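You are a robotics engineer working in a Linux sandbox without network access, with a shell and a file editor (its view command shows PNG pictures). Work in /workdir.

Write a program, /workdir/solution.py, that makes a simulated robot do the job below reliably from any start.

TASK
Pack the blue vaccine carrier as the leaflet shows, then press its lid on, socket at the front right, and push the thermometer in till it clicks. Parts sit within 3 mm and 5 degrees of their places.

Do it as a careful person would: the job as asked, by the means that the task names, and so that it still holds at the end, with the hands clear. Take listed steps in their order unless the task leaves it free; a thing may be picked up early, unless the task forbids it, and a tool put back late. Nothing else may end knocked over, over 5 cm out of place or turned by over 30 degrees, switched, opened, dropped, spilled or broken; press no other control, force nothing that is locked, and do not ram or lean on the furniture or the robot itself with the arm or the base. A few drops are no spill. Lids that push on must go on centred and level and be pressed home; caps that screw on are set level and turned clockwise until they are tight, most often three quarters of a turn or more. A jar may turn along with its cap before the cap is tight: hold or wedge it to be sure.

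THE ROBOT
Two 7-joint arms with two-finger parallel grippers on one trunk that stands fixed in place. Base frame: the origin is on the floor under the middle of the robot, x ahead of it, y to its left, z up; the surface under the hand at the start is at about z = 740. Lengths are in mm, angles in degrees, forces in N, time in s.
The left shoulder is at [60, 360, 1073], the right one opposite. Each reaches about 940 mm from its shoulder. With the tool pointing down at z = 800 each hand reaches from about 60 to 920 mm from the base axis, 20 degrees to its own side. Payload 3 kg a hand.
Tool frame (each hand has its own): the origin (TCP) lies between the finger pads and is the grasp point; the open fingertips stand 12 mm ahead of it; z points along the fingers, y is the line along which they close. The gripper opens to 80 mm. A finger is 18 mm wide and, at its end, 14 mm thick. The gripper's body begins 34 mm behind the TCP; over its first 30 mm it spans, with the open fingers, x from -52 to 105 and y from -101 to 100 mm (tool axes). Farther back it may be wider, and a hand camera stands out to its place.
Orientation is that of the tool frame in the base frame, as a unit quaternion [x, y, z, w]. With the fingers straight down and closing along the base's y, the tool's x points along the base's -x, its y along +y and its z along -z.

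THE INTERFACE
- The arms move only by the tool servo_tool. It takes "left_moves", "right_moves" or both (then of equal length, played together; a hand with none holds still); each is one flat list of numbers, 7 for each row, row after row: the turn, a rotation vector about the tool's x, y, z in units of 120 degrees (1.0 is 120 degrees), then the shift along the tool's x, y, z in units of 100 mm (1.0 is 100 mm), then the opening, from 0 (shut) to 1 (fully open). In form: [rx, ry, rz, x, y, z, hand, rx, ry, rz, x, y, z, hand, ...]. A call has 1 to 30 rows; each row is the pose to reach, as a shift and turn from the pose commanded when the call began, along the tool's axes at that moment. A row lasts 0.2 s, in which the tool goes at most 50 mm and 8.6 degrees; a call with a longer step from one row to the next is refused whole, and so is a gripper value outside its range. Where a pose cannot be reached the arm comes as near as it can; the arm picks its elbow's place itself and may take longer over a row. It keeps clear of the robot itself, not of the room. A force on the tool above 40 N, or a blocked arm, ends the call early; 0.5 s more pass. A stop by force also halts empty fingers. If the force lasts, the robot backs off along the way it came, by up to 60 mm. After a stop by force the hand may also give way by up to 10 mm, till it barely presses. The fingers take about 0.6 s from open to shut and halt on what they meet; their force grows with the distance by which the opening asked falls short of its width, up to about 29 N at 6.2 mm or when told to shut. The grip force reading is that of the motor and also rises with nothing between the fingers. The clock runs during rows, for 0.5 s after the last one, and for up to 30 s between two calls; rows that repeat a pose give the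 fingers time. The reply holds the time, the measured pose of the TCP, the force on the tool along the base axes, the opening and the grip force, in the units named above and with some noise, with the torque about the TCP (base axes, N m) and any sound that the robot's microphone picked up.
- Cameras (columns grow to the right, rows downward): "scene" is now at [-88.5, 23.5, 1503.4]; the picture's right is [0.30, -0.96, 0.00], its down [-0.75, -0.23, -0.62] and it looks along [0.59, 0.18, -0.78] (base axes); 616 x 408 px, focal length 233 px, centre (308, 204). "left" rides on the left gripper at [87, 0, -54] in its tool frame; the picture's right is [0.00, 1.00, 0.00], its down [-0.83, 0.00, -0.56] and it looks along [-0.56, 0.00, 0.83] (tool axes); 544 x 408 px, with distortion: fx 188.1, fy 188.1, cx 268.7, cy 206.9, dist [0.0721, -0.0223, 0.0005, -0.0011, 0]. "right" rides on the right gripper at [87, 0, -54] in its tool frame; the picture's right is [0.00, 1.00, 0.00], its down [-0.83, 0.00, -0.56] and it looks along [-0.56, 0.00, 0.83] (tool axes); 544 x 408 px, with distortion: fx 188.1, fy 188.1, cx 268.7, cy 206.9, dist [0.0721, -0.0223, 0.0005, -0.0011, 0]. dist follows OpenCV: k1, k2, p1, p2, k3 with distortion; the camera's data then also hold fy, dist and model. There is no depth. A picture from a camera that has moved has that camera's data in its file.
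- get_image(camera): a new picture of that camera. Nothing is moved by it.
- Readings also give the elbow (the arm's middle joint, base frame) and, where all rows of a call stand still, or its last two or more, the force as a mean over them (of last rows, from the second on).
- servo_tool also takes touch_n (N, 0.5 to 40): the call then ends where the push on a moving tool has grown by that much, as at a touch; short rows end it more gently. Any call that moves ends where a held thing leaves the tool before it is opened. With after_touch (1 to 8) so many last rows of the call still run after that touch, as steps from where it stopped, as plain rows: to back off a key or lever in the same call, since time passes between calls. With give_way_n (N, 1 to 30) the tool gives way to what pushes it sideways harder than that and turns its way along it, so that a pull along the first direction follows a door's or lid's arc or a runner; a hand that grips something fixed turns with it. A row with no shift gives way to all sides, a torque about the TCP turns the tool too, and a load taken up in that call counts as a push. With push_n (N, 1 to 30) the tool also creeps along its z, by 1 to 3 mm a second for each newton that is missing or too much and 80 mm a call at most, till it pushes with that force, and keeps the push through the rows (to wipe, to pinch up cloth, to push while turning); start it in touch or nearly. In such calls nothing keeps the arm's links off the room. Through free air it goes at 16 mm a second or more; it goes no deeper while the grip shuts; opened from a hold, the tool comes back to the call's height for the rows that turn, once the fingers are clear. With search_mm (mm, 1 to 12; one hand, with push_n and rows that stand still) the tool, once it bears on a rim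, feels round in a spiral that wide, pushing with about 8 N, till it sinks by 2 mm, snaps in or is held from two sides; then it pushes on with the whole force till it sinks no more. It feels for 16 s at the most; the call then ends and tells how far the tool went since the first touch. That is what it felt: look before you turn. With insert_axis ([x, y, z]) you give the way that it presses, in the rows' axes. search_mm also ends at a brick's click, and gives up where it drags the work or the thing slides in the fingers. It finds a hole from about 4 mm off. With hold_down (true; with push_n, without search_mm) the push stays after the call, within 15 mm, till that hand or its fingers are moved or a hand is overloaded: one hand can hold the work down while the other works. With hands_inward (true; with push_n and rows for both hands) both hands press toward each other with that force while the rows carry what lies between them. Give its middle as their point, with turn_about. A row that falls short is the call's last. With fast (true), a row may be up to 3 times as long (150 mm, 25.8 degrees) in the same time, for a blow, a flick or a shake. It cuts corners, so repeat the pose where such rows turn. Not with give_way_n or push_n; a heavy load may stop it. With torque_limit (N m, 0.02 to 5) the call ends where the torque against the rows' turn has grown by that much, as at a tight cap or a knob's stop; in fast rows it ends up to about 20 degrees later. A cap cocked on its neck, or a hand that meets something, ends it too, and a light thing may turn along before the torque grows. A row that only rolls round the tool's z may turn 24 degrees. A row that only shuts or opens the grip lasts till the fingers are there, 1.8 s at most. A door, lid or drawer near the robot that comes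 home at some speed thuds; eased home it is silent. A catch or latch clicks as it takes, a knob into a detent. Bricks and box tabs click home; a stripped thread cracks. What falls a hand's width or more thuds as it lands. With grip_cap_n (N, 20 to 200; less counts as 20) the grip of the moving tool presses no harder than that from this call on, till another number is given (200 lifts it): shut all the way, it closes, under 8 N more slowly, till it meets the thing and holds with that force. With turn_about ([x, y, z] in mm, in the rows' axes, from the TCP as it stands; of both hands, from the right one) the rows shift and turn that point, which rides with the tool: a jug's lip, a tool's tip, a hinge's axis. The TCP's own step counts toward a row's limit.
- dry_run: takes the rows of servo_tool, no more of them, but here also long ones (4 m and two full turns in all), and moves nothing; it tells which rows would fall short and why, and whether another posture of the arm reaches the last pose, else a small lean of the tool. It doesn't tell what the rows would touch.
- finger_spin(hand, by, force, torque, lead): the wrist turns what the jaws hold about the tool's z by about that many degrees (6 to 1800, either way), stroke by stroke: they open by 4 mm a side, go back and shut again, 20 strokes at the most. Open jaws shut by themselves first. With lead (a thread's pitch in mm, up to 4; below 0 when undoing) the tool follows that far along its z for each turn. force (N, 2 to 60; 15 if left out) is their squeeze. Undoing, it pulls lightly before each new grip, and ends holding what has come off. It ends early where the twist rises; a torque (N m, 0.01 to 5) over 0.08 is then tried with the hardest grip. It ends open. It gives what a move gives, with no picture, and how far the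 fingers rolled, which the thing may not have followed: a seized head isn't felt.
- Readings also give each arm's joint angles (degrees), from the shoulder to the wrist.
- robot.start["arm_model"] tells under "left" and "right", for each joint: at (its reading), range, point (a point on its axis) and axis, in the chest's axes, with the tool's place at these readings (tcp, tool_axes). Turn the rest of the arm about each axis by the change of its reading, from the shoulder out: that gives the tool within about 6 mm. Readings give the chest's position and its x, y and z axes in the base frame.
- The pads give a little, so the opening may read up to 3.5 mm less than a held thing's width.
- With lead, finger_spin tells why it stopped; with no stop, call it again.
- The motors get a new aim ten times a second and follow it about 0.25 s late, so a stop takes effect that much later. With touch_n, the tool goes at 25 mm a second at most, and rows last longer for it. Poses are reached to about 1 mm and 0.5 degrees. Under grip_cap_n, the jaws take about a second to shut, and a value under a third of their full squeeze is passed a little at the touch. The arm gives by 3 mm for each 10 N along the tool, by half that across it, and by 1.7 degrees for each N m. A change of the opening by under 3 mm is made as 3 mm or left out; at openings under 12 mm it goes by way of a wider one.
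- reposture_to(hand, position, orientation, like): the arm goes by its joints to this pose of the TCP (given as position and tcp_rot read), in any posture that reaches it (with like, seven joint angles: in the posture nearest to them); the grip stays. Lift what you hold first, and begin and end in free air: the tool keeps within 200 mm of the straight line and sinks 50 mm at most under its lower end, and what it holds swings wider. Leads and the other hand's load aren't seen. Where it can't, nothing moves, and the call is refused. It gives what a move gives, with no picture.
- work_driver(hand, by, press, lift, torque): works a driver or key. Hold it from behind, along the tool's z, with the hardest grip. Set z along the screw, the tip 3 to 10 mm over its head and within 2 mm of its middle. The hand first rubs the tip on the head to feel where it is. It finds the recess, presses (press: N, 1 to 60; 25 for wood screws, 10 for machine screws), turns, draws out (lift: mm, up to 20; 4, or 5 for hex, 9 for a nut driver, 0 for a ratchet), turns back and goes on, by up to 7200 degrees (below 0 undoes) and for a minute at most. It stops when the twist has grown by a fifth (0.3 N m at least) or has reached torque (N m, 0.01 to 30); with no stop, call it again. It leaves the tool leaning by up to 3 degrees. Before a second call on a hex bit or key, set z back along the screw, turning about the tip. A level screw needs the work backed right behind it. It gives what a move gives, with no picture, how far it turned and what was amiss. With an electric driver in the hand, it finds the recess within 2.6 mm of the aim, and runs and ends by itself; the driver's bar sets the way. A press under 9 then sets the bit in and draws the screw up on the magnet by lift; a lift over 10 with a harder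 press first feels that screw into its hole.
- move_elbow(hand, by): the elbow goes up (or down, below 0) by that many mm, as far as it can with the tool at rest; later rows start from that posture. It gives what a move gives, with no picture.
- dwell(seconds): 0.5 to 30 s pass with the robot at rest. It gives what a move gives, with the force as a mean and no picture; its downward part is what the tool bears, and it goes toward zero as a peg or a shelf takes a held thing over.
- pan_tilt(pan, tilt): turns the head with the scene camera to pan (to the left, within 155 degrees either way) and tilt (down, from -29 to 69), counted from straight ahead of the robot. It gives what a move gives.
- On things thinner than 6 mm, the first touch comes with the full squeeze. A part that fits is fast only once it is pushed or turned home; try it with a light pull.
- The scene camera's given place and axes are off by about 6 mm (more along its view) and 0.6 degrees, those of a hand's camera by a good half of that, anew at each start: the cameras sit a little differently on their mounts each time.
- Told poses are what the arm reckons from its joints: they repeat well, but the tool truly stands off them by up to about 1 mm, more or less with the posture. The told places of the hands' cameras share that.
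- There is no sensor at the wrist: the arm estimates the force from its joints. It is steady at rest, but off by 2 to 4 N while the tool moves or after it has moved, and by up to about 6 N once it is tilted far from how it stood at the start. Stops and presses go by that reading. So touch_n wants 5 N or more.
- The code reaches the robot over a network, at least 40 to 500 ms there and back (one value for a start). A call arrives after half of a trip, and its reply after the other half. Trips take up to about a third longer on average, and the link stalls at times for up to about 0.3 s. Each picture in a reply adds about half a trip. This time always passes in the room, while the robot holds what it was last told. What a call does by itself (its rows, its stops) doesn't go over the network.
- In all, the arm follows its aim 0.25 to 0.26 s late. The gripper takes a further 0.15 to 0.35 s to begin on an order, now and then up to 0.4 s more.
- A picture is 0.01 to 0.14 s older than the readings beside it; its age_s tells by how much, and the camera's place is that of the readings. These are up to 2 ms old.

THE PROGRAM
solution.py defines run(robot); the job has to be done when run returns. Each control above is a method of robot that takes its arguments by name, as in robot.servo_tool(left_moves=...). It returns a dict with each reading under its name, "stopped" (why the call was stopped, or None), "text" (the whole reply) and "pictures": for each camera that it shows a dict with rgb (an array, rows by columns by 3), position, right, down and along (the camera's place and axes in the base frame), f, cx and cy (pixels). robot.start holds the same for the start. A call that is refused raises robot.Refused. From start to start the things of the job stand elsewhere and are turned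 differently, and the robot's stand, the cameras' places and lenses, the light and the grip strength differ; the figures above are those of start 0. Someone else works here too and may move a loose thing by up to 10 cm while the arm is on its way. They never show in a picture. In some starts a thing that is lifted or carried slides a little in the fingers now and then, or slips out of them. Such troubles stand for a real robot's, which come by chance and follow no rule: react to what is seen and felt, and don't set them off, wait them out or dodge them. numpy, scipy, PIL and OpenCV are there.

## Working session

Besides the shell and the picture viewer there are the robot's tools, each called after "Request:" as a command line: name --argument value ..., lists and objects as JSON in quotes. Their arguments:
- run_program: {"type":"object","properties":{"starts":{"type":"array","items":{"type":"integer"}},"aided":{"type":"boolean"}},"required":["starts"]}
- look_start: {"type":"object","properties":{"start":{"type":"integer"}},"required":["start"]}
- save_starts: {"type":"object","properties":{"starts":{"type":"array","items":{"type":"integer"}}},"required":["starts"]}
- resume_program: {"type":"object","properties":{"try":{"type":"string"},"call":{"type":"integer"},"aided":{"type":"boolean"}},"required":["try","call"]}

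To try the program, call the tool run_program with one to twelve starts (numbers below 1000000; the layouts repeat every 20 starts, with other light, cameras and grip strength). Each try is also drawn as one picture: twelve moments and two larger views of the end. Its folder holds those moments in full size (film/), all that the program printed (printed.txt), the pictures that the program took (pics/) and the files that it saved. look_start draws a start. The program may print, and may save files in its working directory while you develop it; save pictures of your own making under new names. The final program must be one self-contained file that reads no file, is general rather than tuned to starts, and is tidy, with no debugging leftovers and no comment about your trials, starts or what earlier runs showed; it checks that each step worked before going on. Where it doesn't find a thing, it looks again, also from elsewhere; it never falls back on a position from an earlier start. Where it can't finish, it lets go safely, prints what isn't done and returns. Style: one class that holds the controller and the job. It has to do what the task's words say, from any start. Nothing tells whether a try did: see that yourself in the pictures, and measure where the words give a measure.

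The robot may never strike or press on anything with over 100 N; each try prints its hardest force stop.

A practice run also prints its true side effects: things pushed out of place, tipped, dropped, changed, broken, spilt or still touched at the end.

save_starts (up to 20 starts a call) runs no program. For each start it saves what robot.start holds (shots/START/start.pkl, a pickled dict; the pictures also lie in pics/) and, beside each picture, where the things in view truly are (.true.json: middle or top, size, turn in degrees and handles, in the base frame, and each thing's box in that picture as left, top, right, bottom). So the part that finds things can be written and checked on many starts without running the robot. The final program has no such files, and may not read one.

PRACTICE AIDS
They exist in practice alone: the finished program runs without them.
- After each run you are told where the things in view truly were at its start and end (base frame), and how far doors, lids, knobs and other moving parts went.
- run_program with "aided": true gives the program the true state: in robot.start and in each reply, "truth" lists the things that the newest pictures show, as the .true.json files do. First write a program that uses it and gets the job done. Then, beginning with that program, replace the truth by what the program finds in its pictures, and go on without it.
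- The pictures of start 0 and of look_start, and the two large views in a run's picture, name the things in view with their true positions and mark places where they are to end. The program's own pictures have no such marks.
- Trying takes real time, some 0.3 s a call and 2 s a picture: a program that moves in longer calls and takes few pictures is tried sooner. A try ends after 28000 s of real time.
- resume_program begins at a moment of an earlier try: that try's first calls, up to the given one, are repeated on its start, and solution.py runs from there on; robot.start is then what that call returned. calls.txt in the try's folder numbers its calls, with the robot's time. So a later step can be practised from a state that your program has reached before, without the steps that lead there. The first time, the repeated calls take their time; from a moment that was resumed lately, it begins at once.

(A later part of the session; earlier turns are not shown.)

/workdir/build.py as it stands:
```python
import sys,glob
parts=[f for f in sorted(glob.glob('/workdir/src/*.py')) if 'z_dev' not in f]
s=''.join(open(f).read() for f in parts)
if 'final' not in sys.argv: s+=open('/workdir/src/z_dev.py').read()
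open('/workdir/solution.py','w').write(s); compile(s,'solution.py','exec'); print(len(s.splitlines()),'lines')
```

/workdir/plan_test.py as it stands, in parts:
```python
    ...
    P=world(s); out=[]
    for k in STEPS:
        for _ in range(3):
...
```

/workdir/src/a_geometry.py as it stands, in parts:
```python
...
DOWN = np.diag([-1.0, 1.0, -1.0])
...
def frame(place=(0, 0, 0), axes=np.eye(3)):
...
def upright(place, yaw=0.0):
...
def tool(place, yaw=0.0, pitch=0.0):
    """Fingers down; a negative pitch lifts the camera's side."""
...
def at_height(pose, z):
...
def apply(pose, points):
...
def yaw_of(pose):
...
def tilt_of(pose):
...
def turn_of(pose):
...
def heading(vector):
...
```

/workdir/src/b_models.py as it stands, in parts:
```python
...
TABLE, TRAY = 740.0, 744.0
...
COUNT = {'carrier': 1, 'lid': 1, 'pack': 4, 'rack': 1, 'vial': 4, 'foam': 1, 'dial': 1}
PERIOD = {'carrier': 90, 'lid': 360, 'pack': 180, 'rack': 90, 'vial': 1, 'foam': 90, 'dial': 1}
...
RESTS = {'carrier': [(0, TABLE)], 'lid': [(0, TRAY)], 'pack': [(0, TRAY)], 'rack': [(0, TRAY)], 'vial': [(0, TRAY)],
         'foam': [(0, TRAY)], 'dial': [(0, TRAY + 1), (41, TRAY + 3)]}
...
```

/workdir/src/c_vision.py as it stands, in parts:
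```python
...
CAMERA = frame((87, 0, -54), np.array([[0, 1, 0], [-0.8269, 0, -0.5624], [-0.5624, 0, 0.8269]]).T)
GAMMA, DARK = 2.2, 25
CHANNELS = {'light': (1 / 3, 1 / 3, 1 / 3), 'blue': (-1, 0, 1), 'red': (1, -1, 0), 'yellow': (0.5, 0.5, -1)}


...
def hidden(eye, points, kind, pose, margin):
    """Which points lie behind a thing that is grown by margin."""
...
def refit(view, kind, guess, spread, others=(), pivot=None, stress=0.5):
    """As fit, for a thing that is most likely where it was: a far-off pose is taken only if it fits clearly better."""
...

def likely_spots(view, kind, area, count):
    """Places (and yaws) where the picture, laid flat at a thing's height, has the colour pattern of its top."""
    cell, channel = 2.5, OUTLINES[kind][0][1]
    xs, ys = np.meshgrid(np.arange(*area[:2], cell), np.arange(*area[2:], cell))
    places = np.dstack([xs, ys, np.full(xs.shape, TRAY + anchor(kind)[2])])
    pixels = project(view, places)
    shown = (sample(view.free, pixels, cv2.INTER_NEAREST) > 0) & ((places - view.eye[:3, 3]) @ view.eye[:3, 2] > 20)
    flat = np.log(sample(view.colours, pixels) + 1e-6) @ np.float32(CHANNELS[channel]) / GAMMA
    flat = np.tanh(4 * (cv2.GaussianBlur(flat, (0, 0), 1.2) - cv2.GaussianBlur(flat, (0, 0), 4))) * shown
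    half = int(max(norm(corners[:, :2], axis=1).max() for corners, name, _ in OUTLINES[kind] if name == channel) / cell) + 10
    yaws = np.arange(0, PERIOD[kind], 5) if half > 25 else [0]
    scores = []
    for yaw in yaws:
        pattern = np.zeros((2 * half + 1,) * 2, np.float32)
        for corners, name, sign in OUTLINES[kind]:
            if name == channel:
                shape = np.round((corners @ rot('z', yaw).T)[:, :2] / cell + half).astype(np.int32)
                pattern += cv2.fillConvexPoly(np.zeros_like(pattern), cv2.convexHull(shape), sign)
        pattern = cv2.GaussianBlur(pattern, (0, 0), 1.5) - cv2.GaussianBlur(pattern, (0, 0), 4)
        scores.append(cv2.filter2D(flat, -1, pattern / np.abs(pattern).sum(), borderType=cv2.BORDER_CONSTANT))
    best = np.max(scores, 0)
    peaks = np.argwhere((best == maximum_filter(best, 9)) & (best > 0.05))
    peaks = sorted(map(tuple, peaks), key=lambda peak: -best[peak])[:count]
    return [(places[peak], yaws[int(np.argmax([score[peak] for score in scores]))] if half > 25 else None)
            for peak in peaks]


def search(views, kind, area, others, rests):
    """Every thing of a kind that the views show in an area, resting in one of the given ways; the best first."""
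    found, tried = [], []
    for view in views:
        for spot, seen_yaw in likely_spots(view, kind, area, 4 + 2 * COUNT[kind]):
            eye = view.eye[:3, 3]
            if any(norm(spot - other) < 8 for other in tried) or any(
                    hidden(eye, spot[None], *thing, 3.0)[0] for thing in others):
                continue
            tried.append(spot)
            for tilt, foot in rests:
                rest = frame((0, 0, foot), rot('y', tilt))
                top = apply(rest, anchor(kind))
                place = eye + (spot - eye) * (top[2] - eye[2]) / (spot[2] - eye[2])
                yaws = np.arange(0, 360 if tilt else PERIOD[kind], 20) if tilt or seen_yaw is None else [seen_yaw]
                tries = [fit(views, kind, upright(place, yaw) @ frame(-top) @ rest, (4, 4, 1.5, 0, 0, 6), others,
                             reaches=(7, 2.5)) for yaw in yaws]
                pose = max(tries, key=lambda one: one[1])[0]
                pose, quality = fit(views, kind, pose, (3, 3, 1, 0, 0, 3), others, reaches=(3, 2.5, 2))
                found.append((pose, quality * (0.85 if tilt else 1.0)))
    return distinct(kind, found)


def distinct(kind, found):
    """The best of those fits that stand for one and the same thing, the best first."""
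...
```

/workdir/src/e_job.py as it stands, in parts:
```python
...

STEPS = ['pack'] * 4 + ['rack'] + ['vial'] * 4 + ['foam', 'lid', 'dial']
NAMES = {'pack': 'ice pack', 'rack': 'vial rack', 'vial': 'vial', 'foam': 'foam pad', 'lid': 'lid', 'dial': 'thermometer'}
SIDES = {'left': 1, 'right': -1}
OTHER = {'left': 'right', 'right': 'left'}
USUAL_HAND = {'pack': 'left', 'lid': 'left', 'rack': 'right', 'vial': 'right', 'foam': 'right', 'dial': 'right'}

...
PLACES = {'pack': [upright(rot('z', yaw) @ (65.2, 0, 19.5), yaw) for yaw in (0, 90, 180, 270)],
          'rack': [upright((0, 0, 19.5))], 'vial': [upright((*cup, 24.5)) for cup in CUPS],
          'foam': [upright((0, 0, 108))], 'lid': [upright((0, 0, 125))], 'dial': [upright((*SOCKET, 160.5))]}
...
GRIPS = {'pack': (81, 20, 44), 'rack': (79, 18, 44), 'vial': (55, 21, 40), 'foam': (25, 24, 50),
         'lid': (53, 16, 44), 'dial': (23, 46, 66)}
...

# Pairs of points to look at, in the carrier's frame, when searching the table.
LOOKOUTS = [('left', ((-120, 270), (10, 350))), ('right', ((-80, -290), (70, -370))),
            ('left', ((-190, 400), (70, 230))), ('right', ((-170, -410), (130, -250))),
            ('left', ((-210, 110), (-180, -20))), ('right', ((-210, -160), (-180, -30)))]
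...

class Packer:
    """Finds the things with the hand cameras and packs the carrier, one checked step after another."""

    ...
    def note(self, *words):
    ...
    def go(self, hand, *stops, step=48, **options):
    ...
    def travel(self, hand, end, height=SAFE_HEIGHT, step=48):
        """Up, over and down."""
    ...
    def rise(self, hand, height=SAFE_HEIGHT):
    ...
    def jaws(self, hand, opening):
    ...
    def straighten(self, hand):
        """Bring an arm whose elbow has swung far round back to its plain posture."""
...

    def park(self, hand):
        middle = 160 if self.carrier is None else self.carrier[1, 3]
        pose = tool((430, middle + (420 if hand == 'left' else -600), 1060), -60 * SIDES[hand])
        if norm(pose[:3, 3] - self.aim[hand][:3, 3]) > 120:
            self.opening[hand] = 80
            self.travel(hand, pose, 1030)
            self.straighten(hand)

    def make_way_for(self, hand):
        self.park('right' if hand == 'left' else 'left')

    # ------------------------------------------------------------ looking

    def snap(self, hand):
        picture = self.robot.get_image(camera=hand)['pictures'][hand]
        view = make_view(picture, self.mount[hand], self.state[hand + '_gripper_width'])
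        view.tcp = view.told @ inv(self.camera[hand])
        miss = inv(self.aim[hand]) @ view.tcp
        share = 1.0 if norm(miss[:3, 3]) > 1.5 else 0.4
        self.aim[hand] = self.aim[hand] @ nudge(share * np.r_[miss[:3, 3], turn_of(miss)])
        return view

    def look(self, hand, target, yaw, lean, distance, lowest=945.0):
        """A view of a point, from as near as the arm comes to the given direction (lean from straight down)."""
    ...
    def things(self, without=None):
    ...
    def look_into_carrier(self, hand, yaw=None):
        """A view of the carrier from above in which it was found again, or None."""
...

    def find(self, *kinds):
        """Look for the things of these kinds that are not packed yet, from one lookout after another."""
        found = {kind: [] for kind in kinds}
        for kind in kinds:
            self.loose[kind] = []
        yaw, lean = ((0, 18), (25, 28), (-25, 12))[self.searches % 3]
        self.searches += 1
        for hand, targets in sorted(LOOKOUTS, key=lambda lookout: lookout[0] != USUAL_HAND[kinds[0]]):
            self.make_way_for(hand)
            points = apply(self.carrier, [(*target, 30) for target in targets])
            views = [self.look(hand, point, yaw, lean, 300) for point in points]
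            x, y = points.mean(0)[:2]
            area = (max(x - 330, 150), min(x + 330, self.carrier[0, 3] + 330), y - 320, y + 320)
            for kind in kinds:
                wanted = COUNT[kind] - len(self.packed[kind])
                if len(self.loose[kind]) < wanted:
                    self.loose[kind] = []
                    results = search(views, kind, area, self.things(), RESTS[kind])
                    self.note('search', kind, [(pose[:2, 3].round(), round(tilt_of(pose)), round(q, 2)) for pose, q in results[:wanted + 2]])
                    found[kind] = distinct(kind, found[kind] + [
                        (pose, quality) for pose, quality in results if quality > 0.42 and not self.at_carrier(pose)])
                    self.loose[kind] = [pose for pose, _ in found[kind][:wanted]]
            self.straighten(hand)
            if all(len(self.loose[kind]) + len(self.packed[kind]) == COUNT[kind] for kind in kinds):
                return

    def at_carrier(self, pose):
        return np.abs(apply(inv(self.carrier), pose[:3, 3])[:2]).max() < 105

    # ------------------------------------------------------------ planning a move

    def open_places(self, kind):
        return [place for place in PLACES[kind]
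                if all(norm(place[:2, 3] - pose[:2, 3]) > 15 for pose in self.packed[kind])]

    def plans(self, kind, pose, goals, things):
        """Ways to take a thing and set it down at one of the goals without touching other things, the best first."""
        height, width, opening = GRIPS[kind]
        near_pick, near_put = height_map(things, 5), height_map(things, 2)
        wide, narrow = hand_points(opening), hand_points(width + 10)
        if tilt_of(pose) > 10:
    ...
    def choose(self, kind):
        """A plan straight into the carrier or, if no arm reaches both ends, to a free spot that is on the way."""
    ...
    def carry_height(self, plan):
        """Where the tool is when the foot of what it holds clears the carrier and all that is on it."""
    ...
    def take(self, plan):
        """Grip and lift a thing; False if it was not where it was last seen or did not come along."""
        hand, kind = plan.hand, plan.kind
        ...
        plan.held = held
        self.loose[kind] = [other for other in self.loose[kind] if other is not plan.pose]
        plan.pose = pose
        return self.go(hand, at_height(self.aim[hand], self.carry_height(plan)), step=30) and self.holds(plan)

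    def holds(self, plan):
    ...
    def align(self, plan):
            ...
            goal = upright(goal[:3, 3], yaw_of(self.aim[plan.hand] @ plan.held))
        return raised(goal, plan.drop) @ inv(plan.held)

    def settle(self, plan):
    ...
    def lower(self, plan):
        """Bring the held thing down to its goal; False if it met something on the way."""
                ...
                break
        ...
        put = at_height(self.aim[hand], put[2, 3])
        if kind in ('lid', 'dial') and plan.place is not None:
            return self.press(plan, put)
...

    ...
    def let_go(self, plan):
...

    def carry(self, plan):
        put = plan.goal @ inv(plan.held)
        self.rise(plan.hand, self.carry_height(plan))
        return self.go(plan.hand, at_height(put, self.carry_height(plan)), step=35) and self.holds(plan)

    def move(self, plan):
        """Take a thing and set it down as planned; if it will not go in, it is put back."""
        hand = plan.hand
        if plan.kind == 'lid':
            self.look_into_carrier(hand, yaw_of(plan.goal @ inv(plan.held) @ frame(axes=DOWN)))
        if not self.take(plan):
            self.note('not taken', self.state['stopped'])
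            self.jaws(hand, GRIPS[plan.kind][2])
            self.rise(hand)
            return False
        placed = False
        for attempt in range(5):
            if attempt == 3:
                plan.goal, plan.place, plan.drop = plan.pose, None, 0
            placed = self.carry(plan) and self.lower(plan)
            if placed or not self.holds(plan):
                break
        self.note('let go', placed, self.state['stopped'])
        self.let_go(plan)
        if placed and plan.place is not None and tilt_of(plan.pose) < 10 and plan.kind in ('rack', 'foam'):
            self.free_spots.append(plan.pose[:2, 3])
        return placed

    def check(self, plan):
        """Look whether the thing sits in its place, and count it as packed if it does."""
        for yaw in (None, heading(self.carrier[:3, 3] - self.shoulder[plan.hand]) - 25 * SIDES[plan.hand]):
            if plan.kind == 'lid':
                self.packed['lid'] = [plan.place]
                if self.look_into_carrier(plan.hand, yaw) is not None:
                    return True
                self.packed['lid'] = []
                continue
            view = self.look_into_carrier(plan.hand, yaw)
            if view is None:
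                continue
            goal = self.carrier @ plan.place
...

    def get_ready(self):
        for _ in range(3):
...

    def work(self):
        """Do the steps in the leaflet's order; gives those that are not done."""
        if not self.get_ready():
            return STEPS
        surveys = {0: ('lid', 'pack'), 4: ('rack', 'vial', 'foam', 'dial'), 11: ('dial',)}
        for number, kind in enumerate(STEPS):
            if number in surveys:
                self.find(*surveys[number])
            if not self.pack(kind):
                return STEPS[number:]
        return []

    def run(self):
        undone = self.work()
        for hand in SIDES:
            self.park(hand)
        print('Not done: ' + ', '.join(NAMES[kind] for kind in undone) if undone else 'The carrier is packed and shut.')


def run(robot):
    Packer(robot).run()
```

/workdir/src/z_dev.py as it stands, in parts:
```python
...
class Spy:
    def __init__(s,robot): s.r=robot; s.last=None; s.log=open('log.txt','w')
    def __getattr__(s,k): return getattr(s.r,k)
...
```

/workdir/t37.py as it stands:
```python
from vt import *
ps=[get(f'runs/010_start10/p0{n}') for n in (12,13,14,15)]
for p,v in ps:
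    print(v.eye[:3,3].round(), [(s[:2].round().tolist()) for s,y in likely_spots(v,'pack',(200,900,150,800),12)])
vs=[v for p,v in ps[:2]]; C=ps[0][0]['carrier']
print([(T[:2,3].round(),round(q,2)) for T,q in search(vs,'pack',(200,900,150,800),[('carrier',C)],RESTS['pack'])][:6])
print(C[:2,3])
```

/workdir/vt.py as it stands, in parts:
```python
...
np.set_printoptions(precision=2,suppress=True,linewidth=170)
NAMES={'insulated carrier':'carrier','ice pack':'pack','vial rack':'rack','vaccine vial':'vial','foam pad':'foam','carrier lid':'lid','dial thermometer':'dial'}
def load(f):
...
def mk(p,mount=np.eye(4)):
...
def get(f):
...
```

View /workdir/pics/m.png

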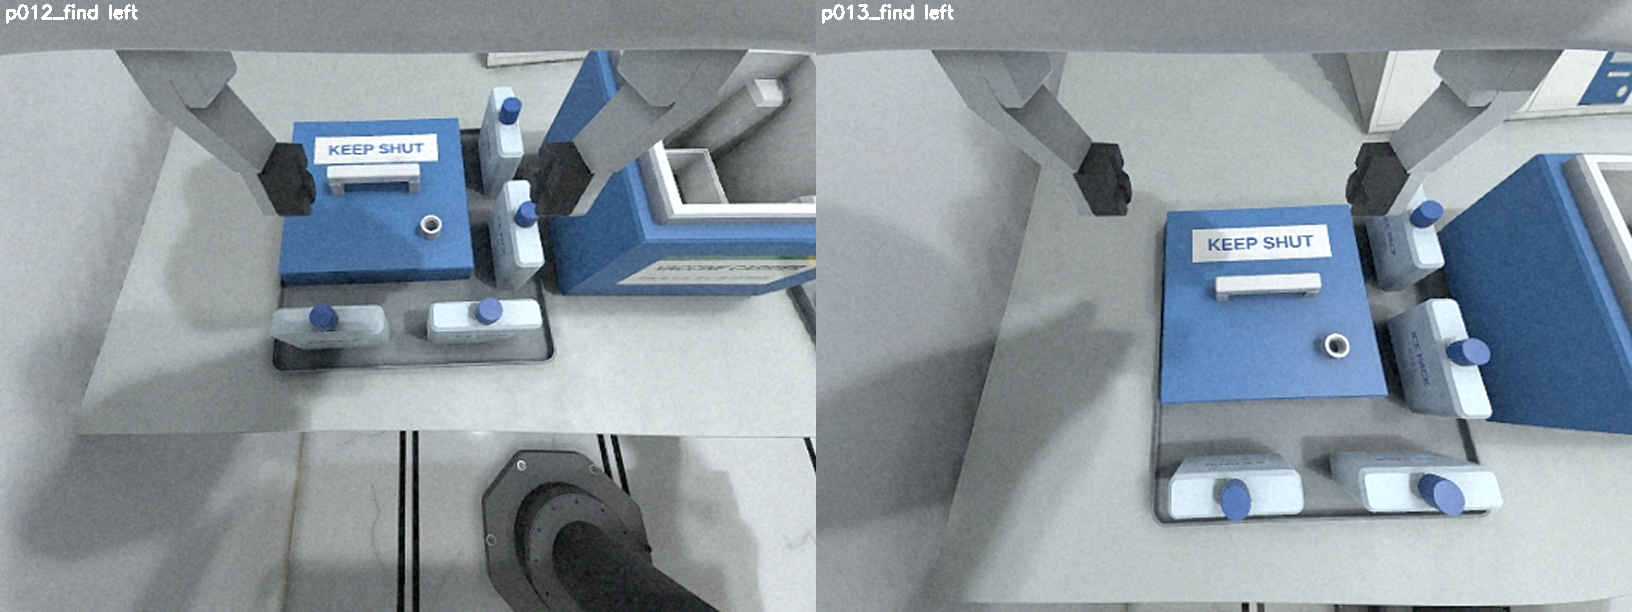

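```bash
cd /workdir && python3 - <<'EOF'
s=open('src/c_vision.py').read()
s=s.replace('''def likely_spots(view, kind, area, count):
    """Places (and yaws) where the picture, laid flat at a thing's height, has the colour pattern of its top."""''',
'''def likely_spots(view, kind, area, others):
    """Free places (and yaws) where the picture, laid flat at a thing's height, has the colour pattern of its top."""''')
s=s.replace('''    peaks = sorted(map(tuple, peaks), key=lambda peak: -best[peak])[:count]
''','''    for thing in others:
        spots = places[tuple(peaks.T)]
        peaks = peaks[~hidden(view.eye[:3, 3], spots, *thing, 3.0) & ~hidden(ZENITH, spots * (1, 1, 0), *thing, 3.0)]
    peaks = sorted(map(tuple, peaks), key=lambda peak: -best[peak])[:4 + 2 * COUNT[kind]]
''')
s=s.replace('''        for spot, seen_yaw in likely_spots(view, kind, area, 4 + 2 * COUNT[kind]):
            eye = view.eye[:3, 3]
            if any(norm(spot - other) < 8 for other in tried) or any(
                    hidden(eye, spot[None], *thing, 3.0)[0] for thing in others):
                continue
''','''        eye = view.eye[:3, 3]
        for spot, seen_yaw in likely_spots(view, kind, area, others):
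            if any(norm(spot - other) < 8 for other in tried):
                continue
''')
s=s.replace("GAMMA, DARK = 2.2, 25\n","GAMMA, DARK = 2.2, 25\nZENITH = (0, 0, 1e6)\n")
open('src/c_vision.py','w').write(s)

s=open('src/e_job.py').read()
def rep(a,b):
    global s
    assert s.count(a)==1,(s.count(a),a)
    s=s.replace(a,b)
def between(a,b,new):
    global s
    i=s.index(a); j=s.index(b,i); s=s[:i]+new+s[j:]

between("    def park(self, hand):","    # ------------------------------------------------------------ looking",'''    def park(self, hand):
        """Take a hand out of the other one's way; False if it does not get there."""
        middle = 160 if self.carrier is None else self.carrier[1, 3]
        pose = tool((430, middle + 420, 1060) if hand == 'left' else (380, -680, 1060), -60 * SIDES[hand])
        for attempt in range(4):
            way = pose[:3, 3] - self.aim[hand][:3, 3]
            if norm(way) < 120:
                return True
            self.opening[hand] = 80
            self.rise(hand)
            if norm(way) > 400 or attempt:
                self.go(hand, frame(0.5 * way * (1, 1, 0)) @ self.aim[hand])
            self.travel(hand, pose, 1030)
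            self.straighten(hand)
        return False

    def make_way_for(self, hand):
        if not self.park(OTHER[hand]):
            raise RuntimeError(f'the {OTHER[hand]} arm does not get out of the way')

''')
between("    def find(self, *kinds):","    def at_carrier(",'''    def find(self, *kinds):
        """Look for the things of these kinds that are not packed yet, from one lookout after another."""
        found = {kind: [] for kind in kinds}
        for kind in kinds:
            self.loose[kind] = []
        yaw, lean = ((0, 18), (25, 28), (-25, 12))[self.searches % 3]
        self.searches += 1
        for hand, targets in sorted(LOOKOUTS, key=lambda lookout: lookout[0] != USUAL_HAND[kinds[0]]):
            self.make_way_for(hand)
            points = apply(self.carrier, [(*target, 30) for target in targets])
            views = [self.look(hand, point, yaw, lean, 300) for point in points]
            for kind in kinds:
                wanted = COUNT[kind] - len(self.packed[kind])
                if len(self.loose[kind]) < wanted:
                    self.loose[kind] = []
                    found[kind] = distinct(kind, found[kind] + self.spot(views, kind, points.mean(0), 325))
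                    self.loose[kind] = [pose for pose, _ in found[kind][:wanted]]
            self.straighten(hand)
            if all(len(self.loose[kind]) + len(self.packed[kind]) == COUNT[kind] for kind in kinds):
                return

    def find_near(self, hand, kind, pose):
        """Look closely, from two sides, for a thing that was at about this pose."""
        self.make_way_for(hand)
        point = np.append(pose[:2, 3], TRAY + 30)
        bearing = heading(point - self.shoulder[hand]) - 15 * SIDES[hand]
        views = [self.look(hand, point, bearing + turn, 22, 220) for turn in (-35, 35)]
        self.loose[kind] = [other for other in self.loose[kind] if norm((other - pose)[:2, 3]) > 130]
        wanted = COUNT[kind] - len(self.packed[kind]) - len(self.loose[kind])
        self.loose[kind] += [other for other, _ in self.spot(views, kind, point, 150)[:wanted]]

    def spot(self, views, kind, point, reach):
        """The things of a kind, other than the known ones, that the views show clearly within reach of a point."""
        x, y = point[:2]
        area = (max(x - reach, 150), min(x + reach, self.carrier[0, 3] + 330), y - reach, y + reach)
        results = search(views, kind, area, self.things(), RESTS[kind])
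        self.note('search', kind, [(pose[:2, 3].round(), round(tilt_of(pose)), round(q, 2)) for pose, q in results[:6] if q > 0.3])
        return [(pose, quality) for pose, quality in results if quality > 0.42 and not self.at_carrier(pose)]

''')
rep("""        self.loose[kind] = [other for other in self.loose[kind] if other is not plan.pose]
        plan.pose = pose
        return self.go(hand, at_height(self.aim[hand], self.carry_height(plan)), step=30) and self.holds(plan)
""","""        self.loose[kind] = [other for other in self.loose[kind] if other is not plan.pose]
        plan.pose = pose
        return True
""")
rep('''"""Grip and lift a thing; False if it was not where it was last seen or did not come along."""''','''"""Grip a thing; False if it is not where it was last seen."""''')
between("    def carry(self, plan):","    def get_ready(",'''    def carry(self, plan):
        """Lift the held thing out from among its neighbours and bring it over its goal."""
        hand, height = plan.hand, self.carry_height(plan)
        if self.aim[hand][2, 3] < height - 1 and not self.go(hand, at_height(self.aim[hand], height), step=12):
            return False
        return self.go(hand, at_height(plan.goal @ inv(plan.held), height), step=30) and self.holds(plan)

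    def deliver(self, plan):
        """Set the held thing down as planned or, if it will not go in, back where it was; False if it got lost."""
        for attempt in range(5):
            if attempt == 3:
                plan.goal, plan.place, plan.drop = plan.pose, None, 0
            if self.carry(plan) and self.lower(plan):
                return True
            if not self.holds(plan):
                return False
        self.go(plan.hand, at_height(self.aim[plan.hand], TRAY + 15), step=6, touch_n=7)
        return False

    def sits(self, view, kind, place):
        """A thing's pose in the carrier's frame if the view shows it in this place, else None."""
        goal = self.carrier @ place
        pose, quality = refit(view, kind, goal, (2, 2, 1, 0.5, 0.5, 2 * (PERIOD[kind] > 1)), self.things(),
                              stress=0.3 if kind == 'rack' else 0.9)
        miss = inv(goal) @ pose
        self.note('check', kind, quality, pose, miss[:3, 3], turn_of(miss))
        return inv(self.carrier) @ pose if quality > 0.25 and norm(miss[:3, 3]) < 3.5 and norm(turn_of(miss)) < 5 else None

    def take_stock(self, hand, kind):
        """Look into the carrier and count the things of a kind that sit in their places as packed."""
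        before = len(self.packed[kind])
        for yaw in (None, heading(self.carrier[:3, 3] - self.shoulder[hand]) - 25 * SIDES[hand]):
            view = self.look_into_carrier(hand, yaw)
            if view is not None:
                poses = [self.sits(view, kind, place) for place in self.open_places(kind)]
                self.packed[kind] += [pose for pose in poses if pose is not None]
            if len(self.packed[kind]) > before:
                return True
        return False

    def move(self, plan):
        """Carry out a plan and see where the thing has ended."""
        hand, kind = plan.hand, plan.kind
        if kind == 'lid':
            self.look_into_carrier(hand, yaw_of(plan.goal @ inv(plan.held) @ frame(axes=DOWN)))
        if not self.take(plan):
            self.note('not taken', self.state['stopped'])
            self.jaws(hand, GRIPS[kind][2])
            self.rise(hand)
            self.find_near(hand, kind, plan.pose)
            return
        delivered = self.deliver(plan)
        left_at = self.aim[hand] @ plan.held
        self.note('let go', delivered, self.state['stopped'])
        self.let_go(plan)
        if kind in ('rack', 'foam') and not self.at_carrier(plan.pose):
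            self.free_spots.append(plan.pose[:2, 3])
        if kind == 'lid' and delivered and plan.place is not None:
            self.packed['lid'] = [plan.place]
            if self.look_into_carrier(hand) is not None:
                return
            self.packed['lid'] = []
        elif kind != 'lid' and self.at_carrier(left_at) and self.take_stock(hand, kind):
            return
        self.find_near(hand, kind, left_at)

    def pack(self, kind):
        """Get all things of a kind into their places; False if that does not succeed."""
        for _ in range(6 + 2 * COUNT[kind]):
            if not self.loose[kind]:
                self.find(kind)
            plan = self.choose(kind)
            if plan is None:
                self.loose[kind] = []
                continue
            self.note('plan', kind, plan.hand, plan.cost, plan.drop, plan.place is not None, plan.pose[:3, 3])
            self.move(plan)
            self.straighten(plan.hand)
            if len(self.packed[kind]) == COUNT[kind]:
                return True
        return False

''')
between("    def work(self):","def run(robot):",'''    def work(self):
        """Do the steps in the leaflet's order, as far as they succeed."""
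        if not self.get_ready():
            raise RuntimeError('the carrier is not to be seen')
        for kind in NAMES:
            if kind == 'pack':
                self.find('lid', 'pack')
            elif kind == 'rack':
                self.find('rack', 'vial', 'foam', 'dial')
            elif kind == 'dial' and self.loose[kind]:
                self.find_near(USUAL_HAND[kind], kind, self.loose[kind][0])
            if not self.pack(kind):
                raise RuntimeError(f'the {NAMES[kind]} is not to be found or does not go in')

    def run(self):
        try:
            self.work()
            print('The carrier is packed and shut, and the thermometer is in its socket.')
        except (RuntimeError, self.robot.Refused) as trouble:
            undone = [f'{COUNT[kind] - len(self.packed[kind])} x {name}' for kind, name in NAMES.items()
                      if len(self.packed[kind]) < COUNT[kind]]
            print(f'Stopped, as {trouble}. Not in place: {", ".join(undone)}.')
        for hand in SIDES:
            self.park(hand)


''')
rep("STEPS = ['pack'] * 4 + ['rack'] + ['vial'] * 4 + ['foam', 'lid', 'dial']\n","")
open('src/e_job.py','w').write(s)

s=open('src/z_dev.py').read()
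rep("""        return r
class Dev""","""        h='left' if 'left_moves' in kw else 'right'; print(f"{r['clock']:.1f} {h} tcp",np.round(r[h+'_position']),'elbow',np.round(r[h+'_elbow']),'j',np.round(r[h+'_joint angles']),sys._getframe(2).f_code.co_name,sys._getframe(3).f_code.co_name,sys._getframe(4).f_code.co_name,file=s.arm,flush=True)
        return r
    def reposture_to(s,**kw):
        try: r=s.r.reposture_to(**kw)
        except s.r.Refused as e: print('REFUSED',str(e)[:200],file=s.log,flush=True); raise
        h=kw['hand']; print(f"{r['clock']:.1f} {h} tcp",np.round(r[h+'_position']),'elbow',np.round(r[h+'_elbow']),'j',np.round(r[h+'_joint angles']),'REPOSTURE',r['stopped'],file=s.arm,flush=True); return r
class Dev""")
rep("s.log=open('log.txt','w')","s.log=open('log.txt','w'); s.arm=open('arm.txt','w')")
open('src/z_dev.py','w').write(s)
EOF
sed -i "s/for k in STEPS:/for k in ['pack']*4+['rack']+['vial']*4+['foam','lid','dial']:/" plan_test.py
sed -i "s/likely_spots(v,'pack',(200,900,150,800),12)/likely_spots(v,'pack',(200,900,150,800),oth)/; s/^for p,v in ps:/oth=[('carrier',ps[0][0]['carrier']),('lid',upright((618,477,744),2))]\nfor p,v in ps:/; s/\[('carrier',C)\],RESTS/oth,RESTS/" t37.py; python3 t37.py; python3 build.py
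```

```text
[ 387.  434. 1055.] [[672.0, 332.0], [450.0, 508.0], [455.0, 372.0], [492.0, 540.0], [495.0, 390.0], [478.0, 300.0], [542.0, 330.0], [470.0, 220.0], [470.0, 170.0], [628.0, 360.0], [512.0, 355.0], [495.0, 485.0]]
[ 517.  514. 1056.] [[450.0, 510.0], [675.0, 335.0], [458.0, 375.0], [550.0, 335.0], [510.0, 315.0], [670.0, 295.0], [805.0, 152.0], [648.0, 318.0], [595.0, 320.0], [470.0, 432.0], [472.0, 482.0], [708.0, 305.0]]
[ 316.  564. 1055.] [[448.0, 510.0], [452.0, 375.0], [455.0, 240.0], [475.0, 565.0], [458.0, 328.0], [540.0, 325.0], [475.0, 470.0], [498.0, 372.0], [510.0, 318.0], [585.0, 270.0], [565.0, 292.0], [472.0, 535.0]]
[ 576.  394. 1055.] [[675.0, 332.0], [850.0, 255.0], [550.0, 325.0], [520.0, 285.0], [460.0, 370.0], [668.0, 288.0], [892.0, 235.0], [625.0, 288.0], [582.0, 348.0], [630.0, 350.0], [550.0, 288.0], [458.0, 502.0]]
[(array([679., 330.]), 0.81), (array([449., 510.]), 0.74), (array([455., 370.]), 0.72), (array([551., 325.]), 0.68), (array([669., 297.]), 0.24), (array([514., 351.]), 0.2)]
[599.83 160.54]
1150 lines
```

```bash
cd /workdir && cat > t38.py <<'EOF'
from vt import *
exec(open('src/e_job.py').read().split('class Packer')[0])
res={}
for f in sorted(glob.glob('runs/010_start*/p*_look_into*.pkl')):
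    if 'start6' in f: continue
    p=load(f); v=mk(p,p['mount']); C=p['carrier']; th=p['things']
    n={k:sum(1 for kk,T in th if kk==k and np.abs(apply(inv(C),T[:3,3])[:2]).max()<100) for k in NAMES}
    kind=next((k for k in NAMES if n[k]<COUNT[k]),None)
    if kind is None: continue
    order=list(NAMES); kinds=[kind]+order[order.index(kind)+1:order.index(kind)+2]*(n[kind]==COUNT[kind]-1)
    for k in kinds:
      if k=='lid': continue
      for place in PLACES[k]:
        goal=C@place
        if any(kk==k and norm((T-goal)[:3,3])<10 for kk,T in th): continue
        real=any(TN==k and norm((T-goal)[:2,3])<10 for TN,T,_ in [(a,b,c) for a,b,c in [({'insulated carrier':'carrier','ice pack':'pack','vial rack':'rack','vaccine vial':'vial','foam pad':'foam','carrier lid':'lid','dial thermometer':'dial'}.get(t['name']),upright(t['centre']),t) for t in p['truth']]])
        T,q=refit(v,k,goal,(2,2,1,.5,.5,2*(PERIOD[k]>1)),th,stress=0.3 if k=='rack' else 0.9); m=inv(goal)@T
        ok=norm(m[:3,3])<3.5 and norm(turn_of(m))<5
        res.setdefault((k,real),[]).append((round(q,2) if ok else -round(q,2)))
for k,v in sorted(res.items()): v=sorted(v); print(k,len(v),v[:8] if k[1] else v[-8:])
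EOF
python3 t38.py
```

```text
('dial', False) 13 [0.06, 0.06, 0.06, 0.07, 0.08, 0.09, 0.13, 0.14]
('dial', True) 6 [0.25, 0.66, 0.69, 0.84, 0.85, 0.85]
('foam', False) 6 [-0.23, -0.17, 0.09, 0.23, 0.27, 0.32]
('foam', True) 6 [0.52, 0.62, 0.67, 0.68, 0.73, 0.77]
('pack', False) 42 [0.02, 0.02, 0.02, 0.02, 0.03, 0.03, 0.03, 0.03]
('pack', True) 28 [0.24, 0.41, 0.41, 0.43, 0.45, 0.47, 0.48, 0.48]
('rack', False) 7 [0.04, 0.05, 0.05, 0.06, 0.08, 0.08, 0.12]
('rack', True) 7 [0.41, 0.42, 0.44, 0.45, 0.47, 0.48, 0.49]
('vial', False) 70 [0.18, 0.18, 0.19, 0.2, 0.21, 0.21, 0.21, 0.24]
('vial', True) 27 [0.58, 0.6, 0.61, 0.62, 0.63, 0.63, 0.65, 0.65]
```

```bash
cd /workdir && grep "check dial" runs/010*/log.txt | cut -c1-140; python3 - <<'EOF'
s=open('src/e_job.py').read()
def rep(a,b):
    global s
    assert s.count(a)==1,(s.count(a),a)
    s=s.replace(a,b)
rep("        return inv(self.carrier) @ pose if quality > 0.25 and norm(miss[:3, 3]) < 3.5 and norm(turn_of(miss)) < 5 else None\n",
"""        if quality > PLAINLY_IN[kind] and norm(miss[:3, 3]) < 3.5 and norm(turn_of(miss)) < 5:
            return inv(self.carrier) @ pose
        return None
""")
rep("# Pairs of points to look at","""# How well a thing's outlines have to fit for it to count as seen in its place.
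PLAINLY_IN = {'pack': 0.2, 'rack': 0.25, 'vial': 0.42, 'foam': 0.42, 'dial': 0.25}

# Pairs of points to look at""")
rep("""        if kind == 'lid' and delivered and plan.place is not None:
            self.packed['lid'] = [plan.place]
            if self.look_into_carrier(hand) is not None:
                return
            self.packed['lid'] = []
        elif kind != 'lid' and self.at_carrier(left_at) and self.take_stock(hand, kind):
            return
        self.find_near(hand, kind, left_at)
""","""        may_sit = self.at_carrier(left_at) and (delivered or kind not in PRESSED)
        if not (may_sit and self.take_stock(hand, kind)):
            self.find_near(hand, kind, left_at)
""")
rep("""        before = len(self.packed[kind])
        for yaw in""","""        if kind == 'lid':
            self.packed[kind] = list(PLACES[kind])
            if self.look_into_carrier(hand) is None:
                self.packed[kind] = []
            return bool(self.packed[kind])
        before = len(self.packed[kind])
        for yaw in""")
rep("if kind in ('lid', 'dial') and plan.place","if kind in PRESSED and plan.place")
rep("USUAL_HAND = {","PRESSED = ('lid', 'dial')\nUSUAL_HAND = {")
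open('src/e_job.py','w').write(s)
EOF
python3 build.py
```

```text
runs/010_start10/log.txt:[702] p83 check dial 0.65 err[-0.1  0.2 -0.1] yaw 0.0 tilt 0/0 [ 0.3  0.4 -0.2] [-0.  0.  0.]
runs/010_start11/log.txt:[566] p70 check dial 0.3 err[-0.1 -1.7 -0.5] yaw 0.0 tilt 0/0 [-1.2 -0.9 -0.5] [-0.1  0.   0. ]
runs/010_start12/log.txt:[511] p75 check dial 0.69 err[ 0.8 -0.4 -0.3] yaw 0.0 tilt 0/1 [ 0.7 -0.3 -0.3] [-0.1  0.  -0. ]
runs/010_start7/log.txt:[506] p70 check dial 0.85 err[-0.1 -0.3 -0.6] yaw 0.0 tilt 0/2 [-0.1  0.9 -0.5] [-0. -0.  0.]
runs/010_start8/log.txt:[542] p79 check dial 0.85 err[ 0.1 -0.2 -0.2] yaw 0.0 tilt 0/0 [ 0.1 -0.1 -0.3] [-0. -0.  0.]
runs/010_start9/log.txt:[612] p76 check dial 0.84 err[ 0.4 -0.8 -0.5] yaw 0.0 tilt 0/1 [ 0.4  0.5 -0.4] [0.  0.1 0. ]
1156 lines
```

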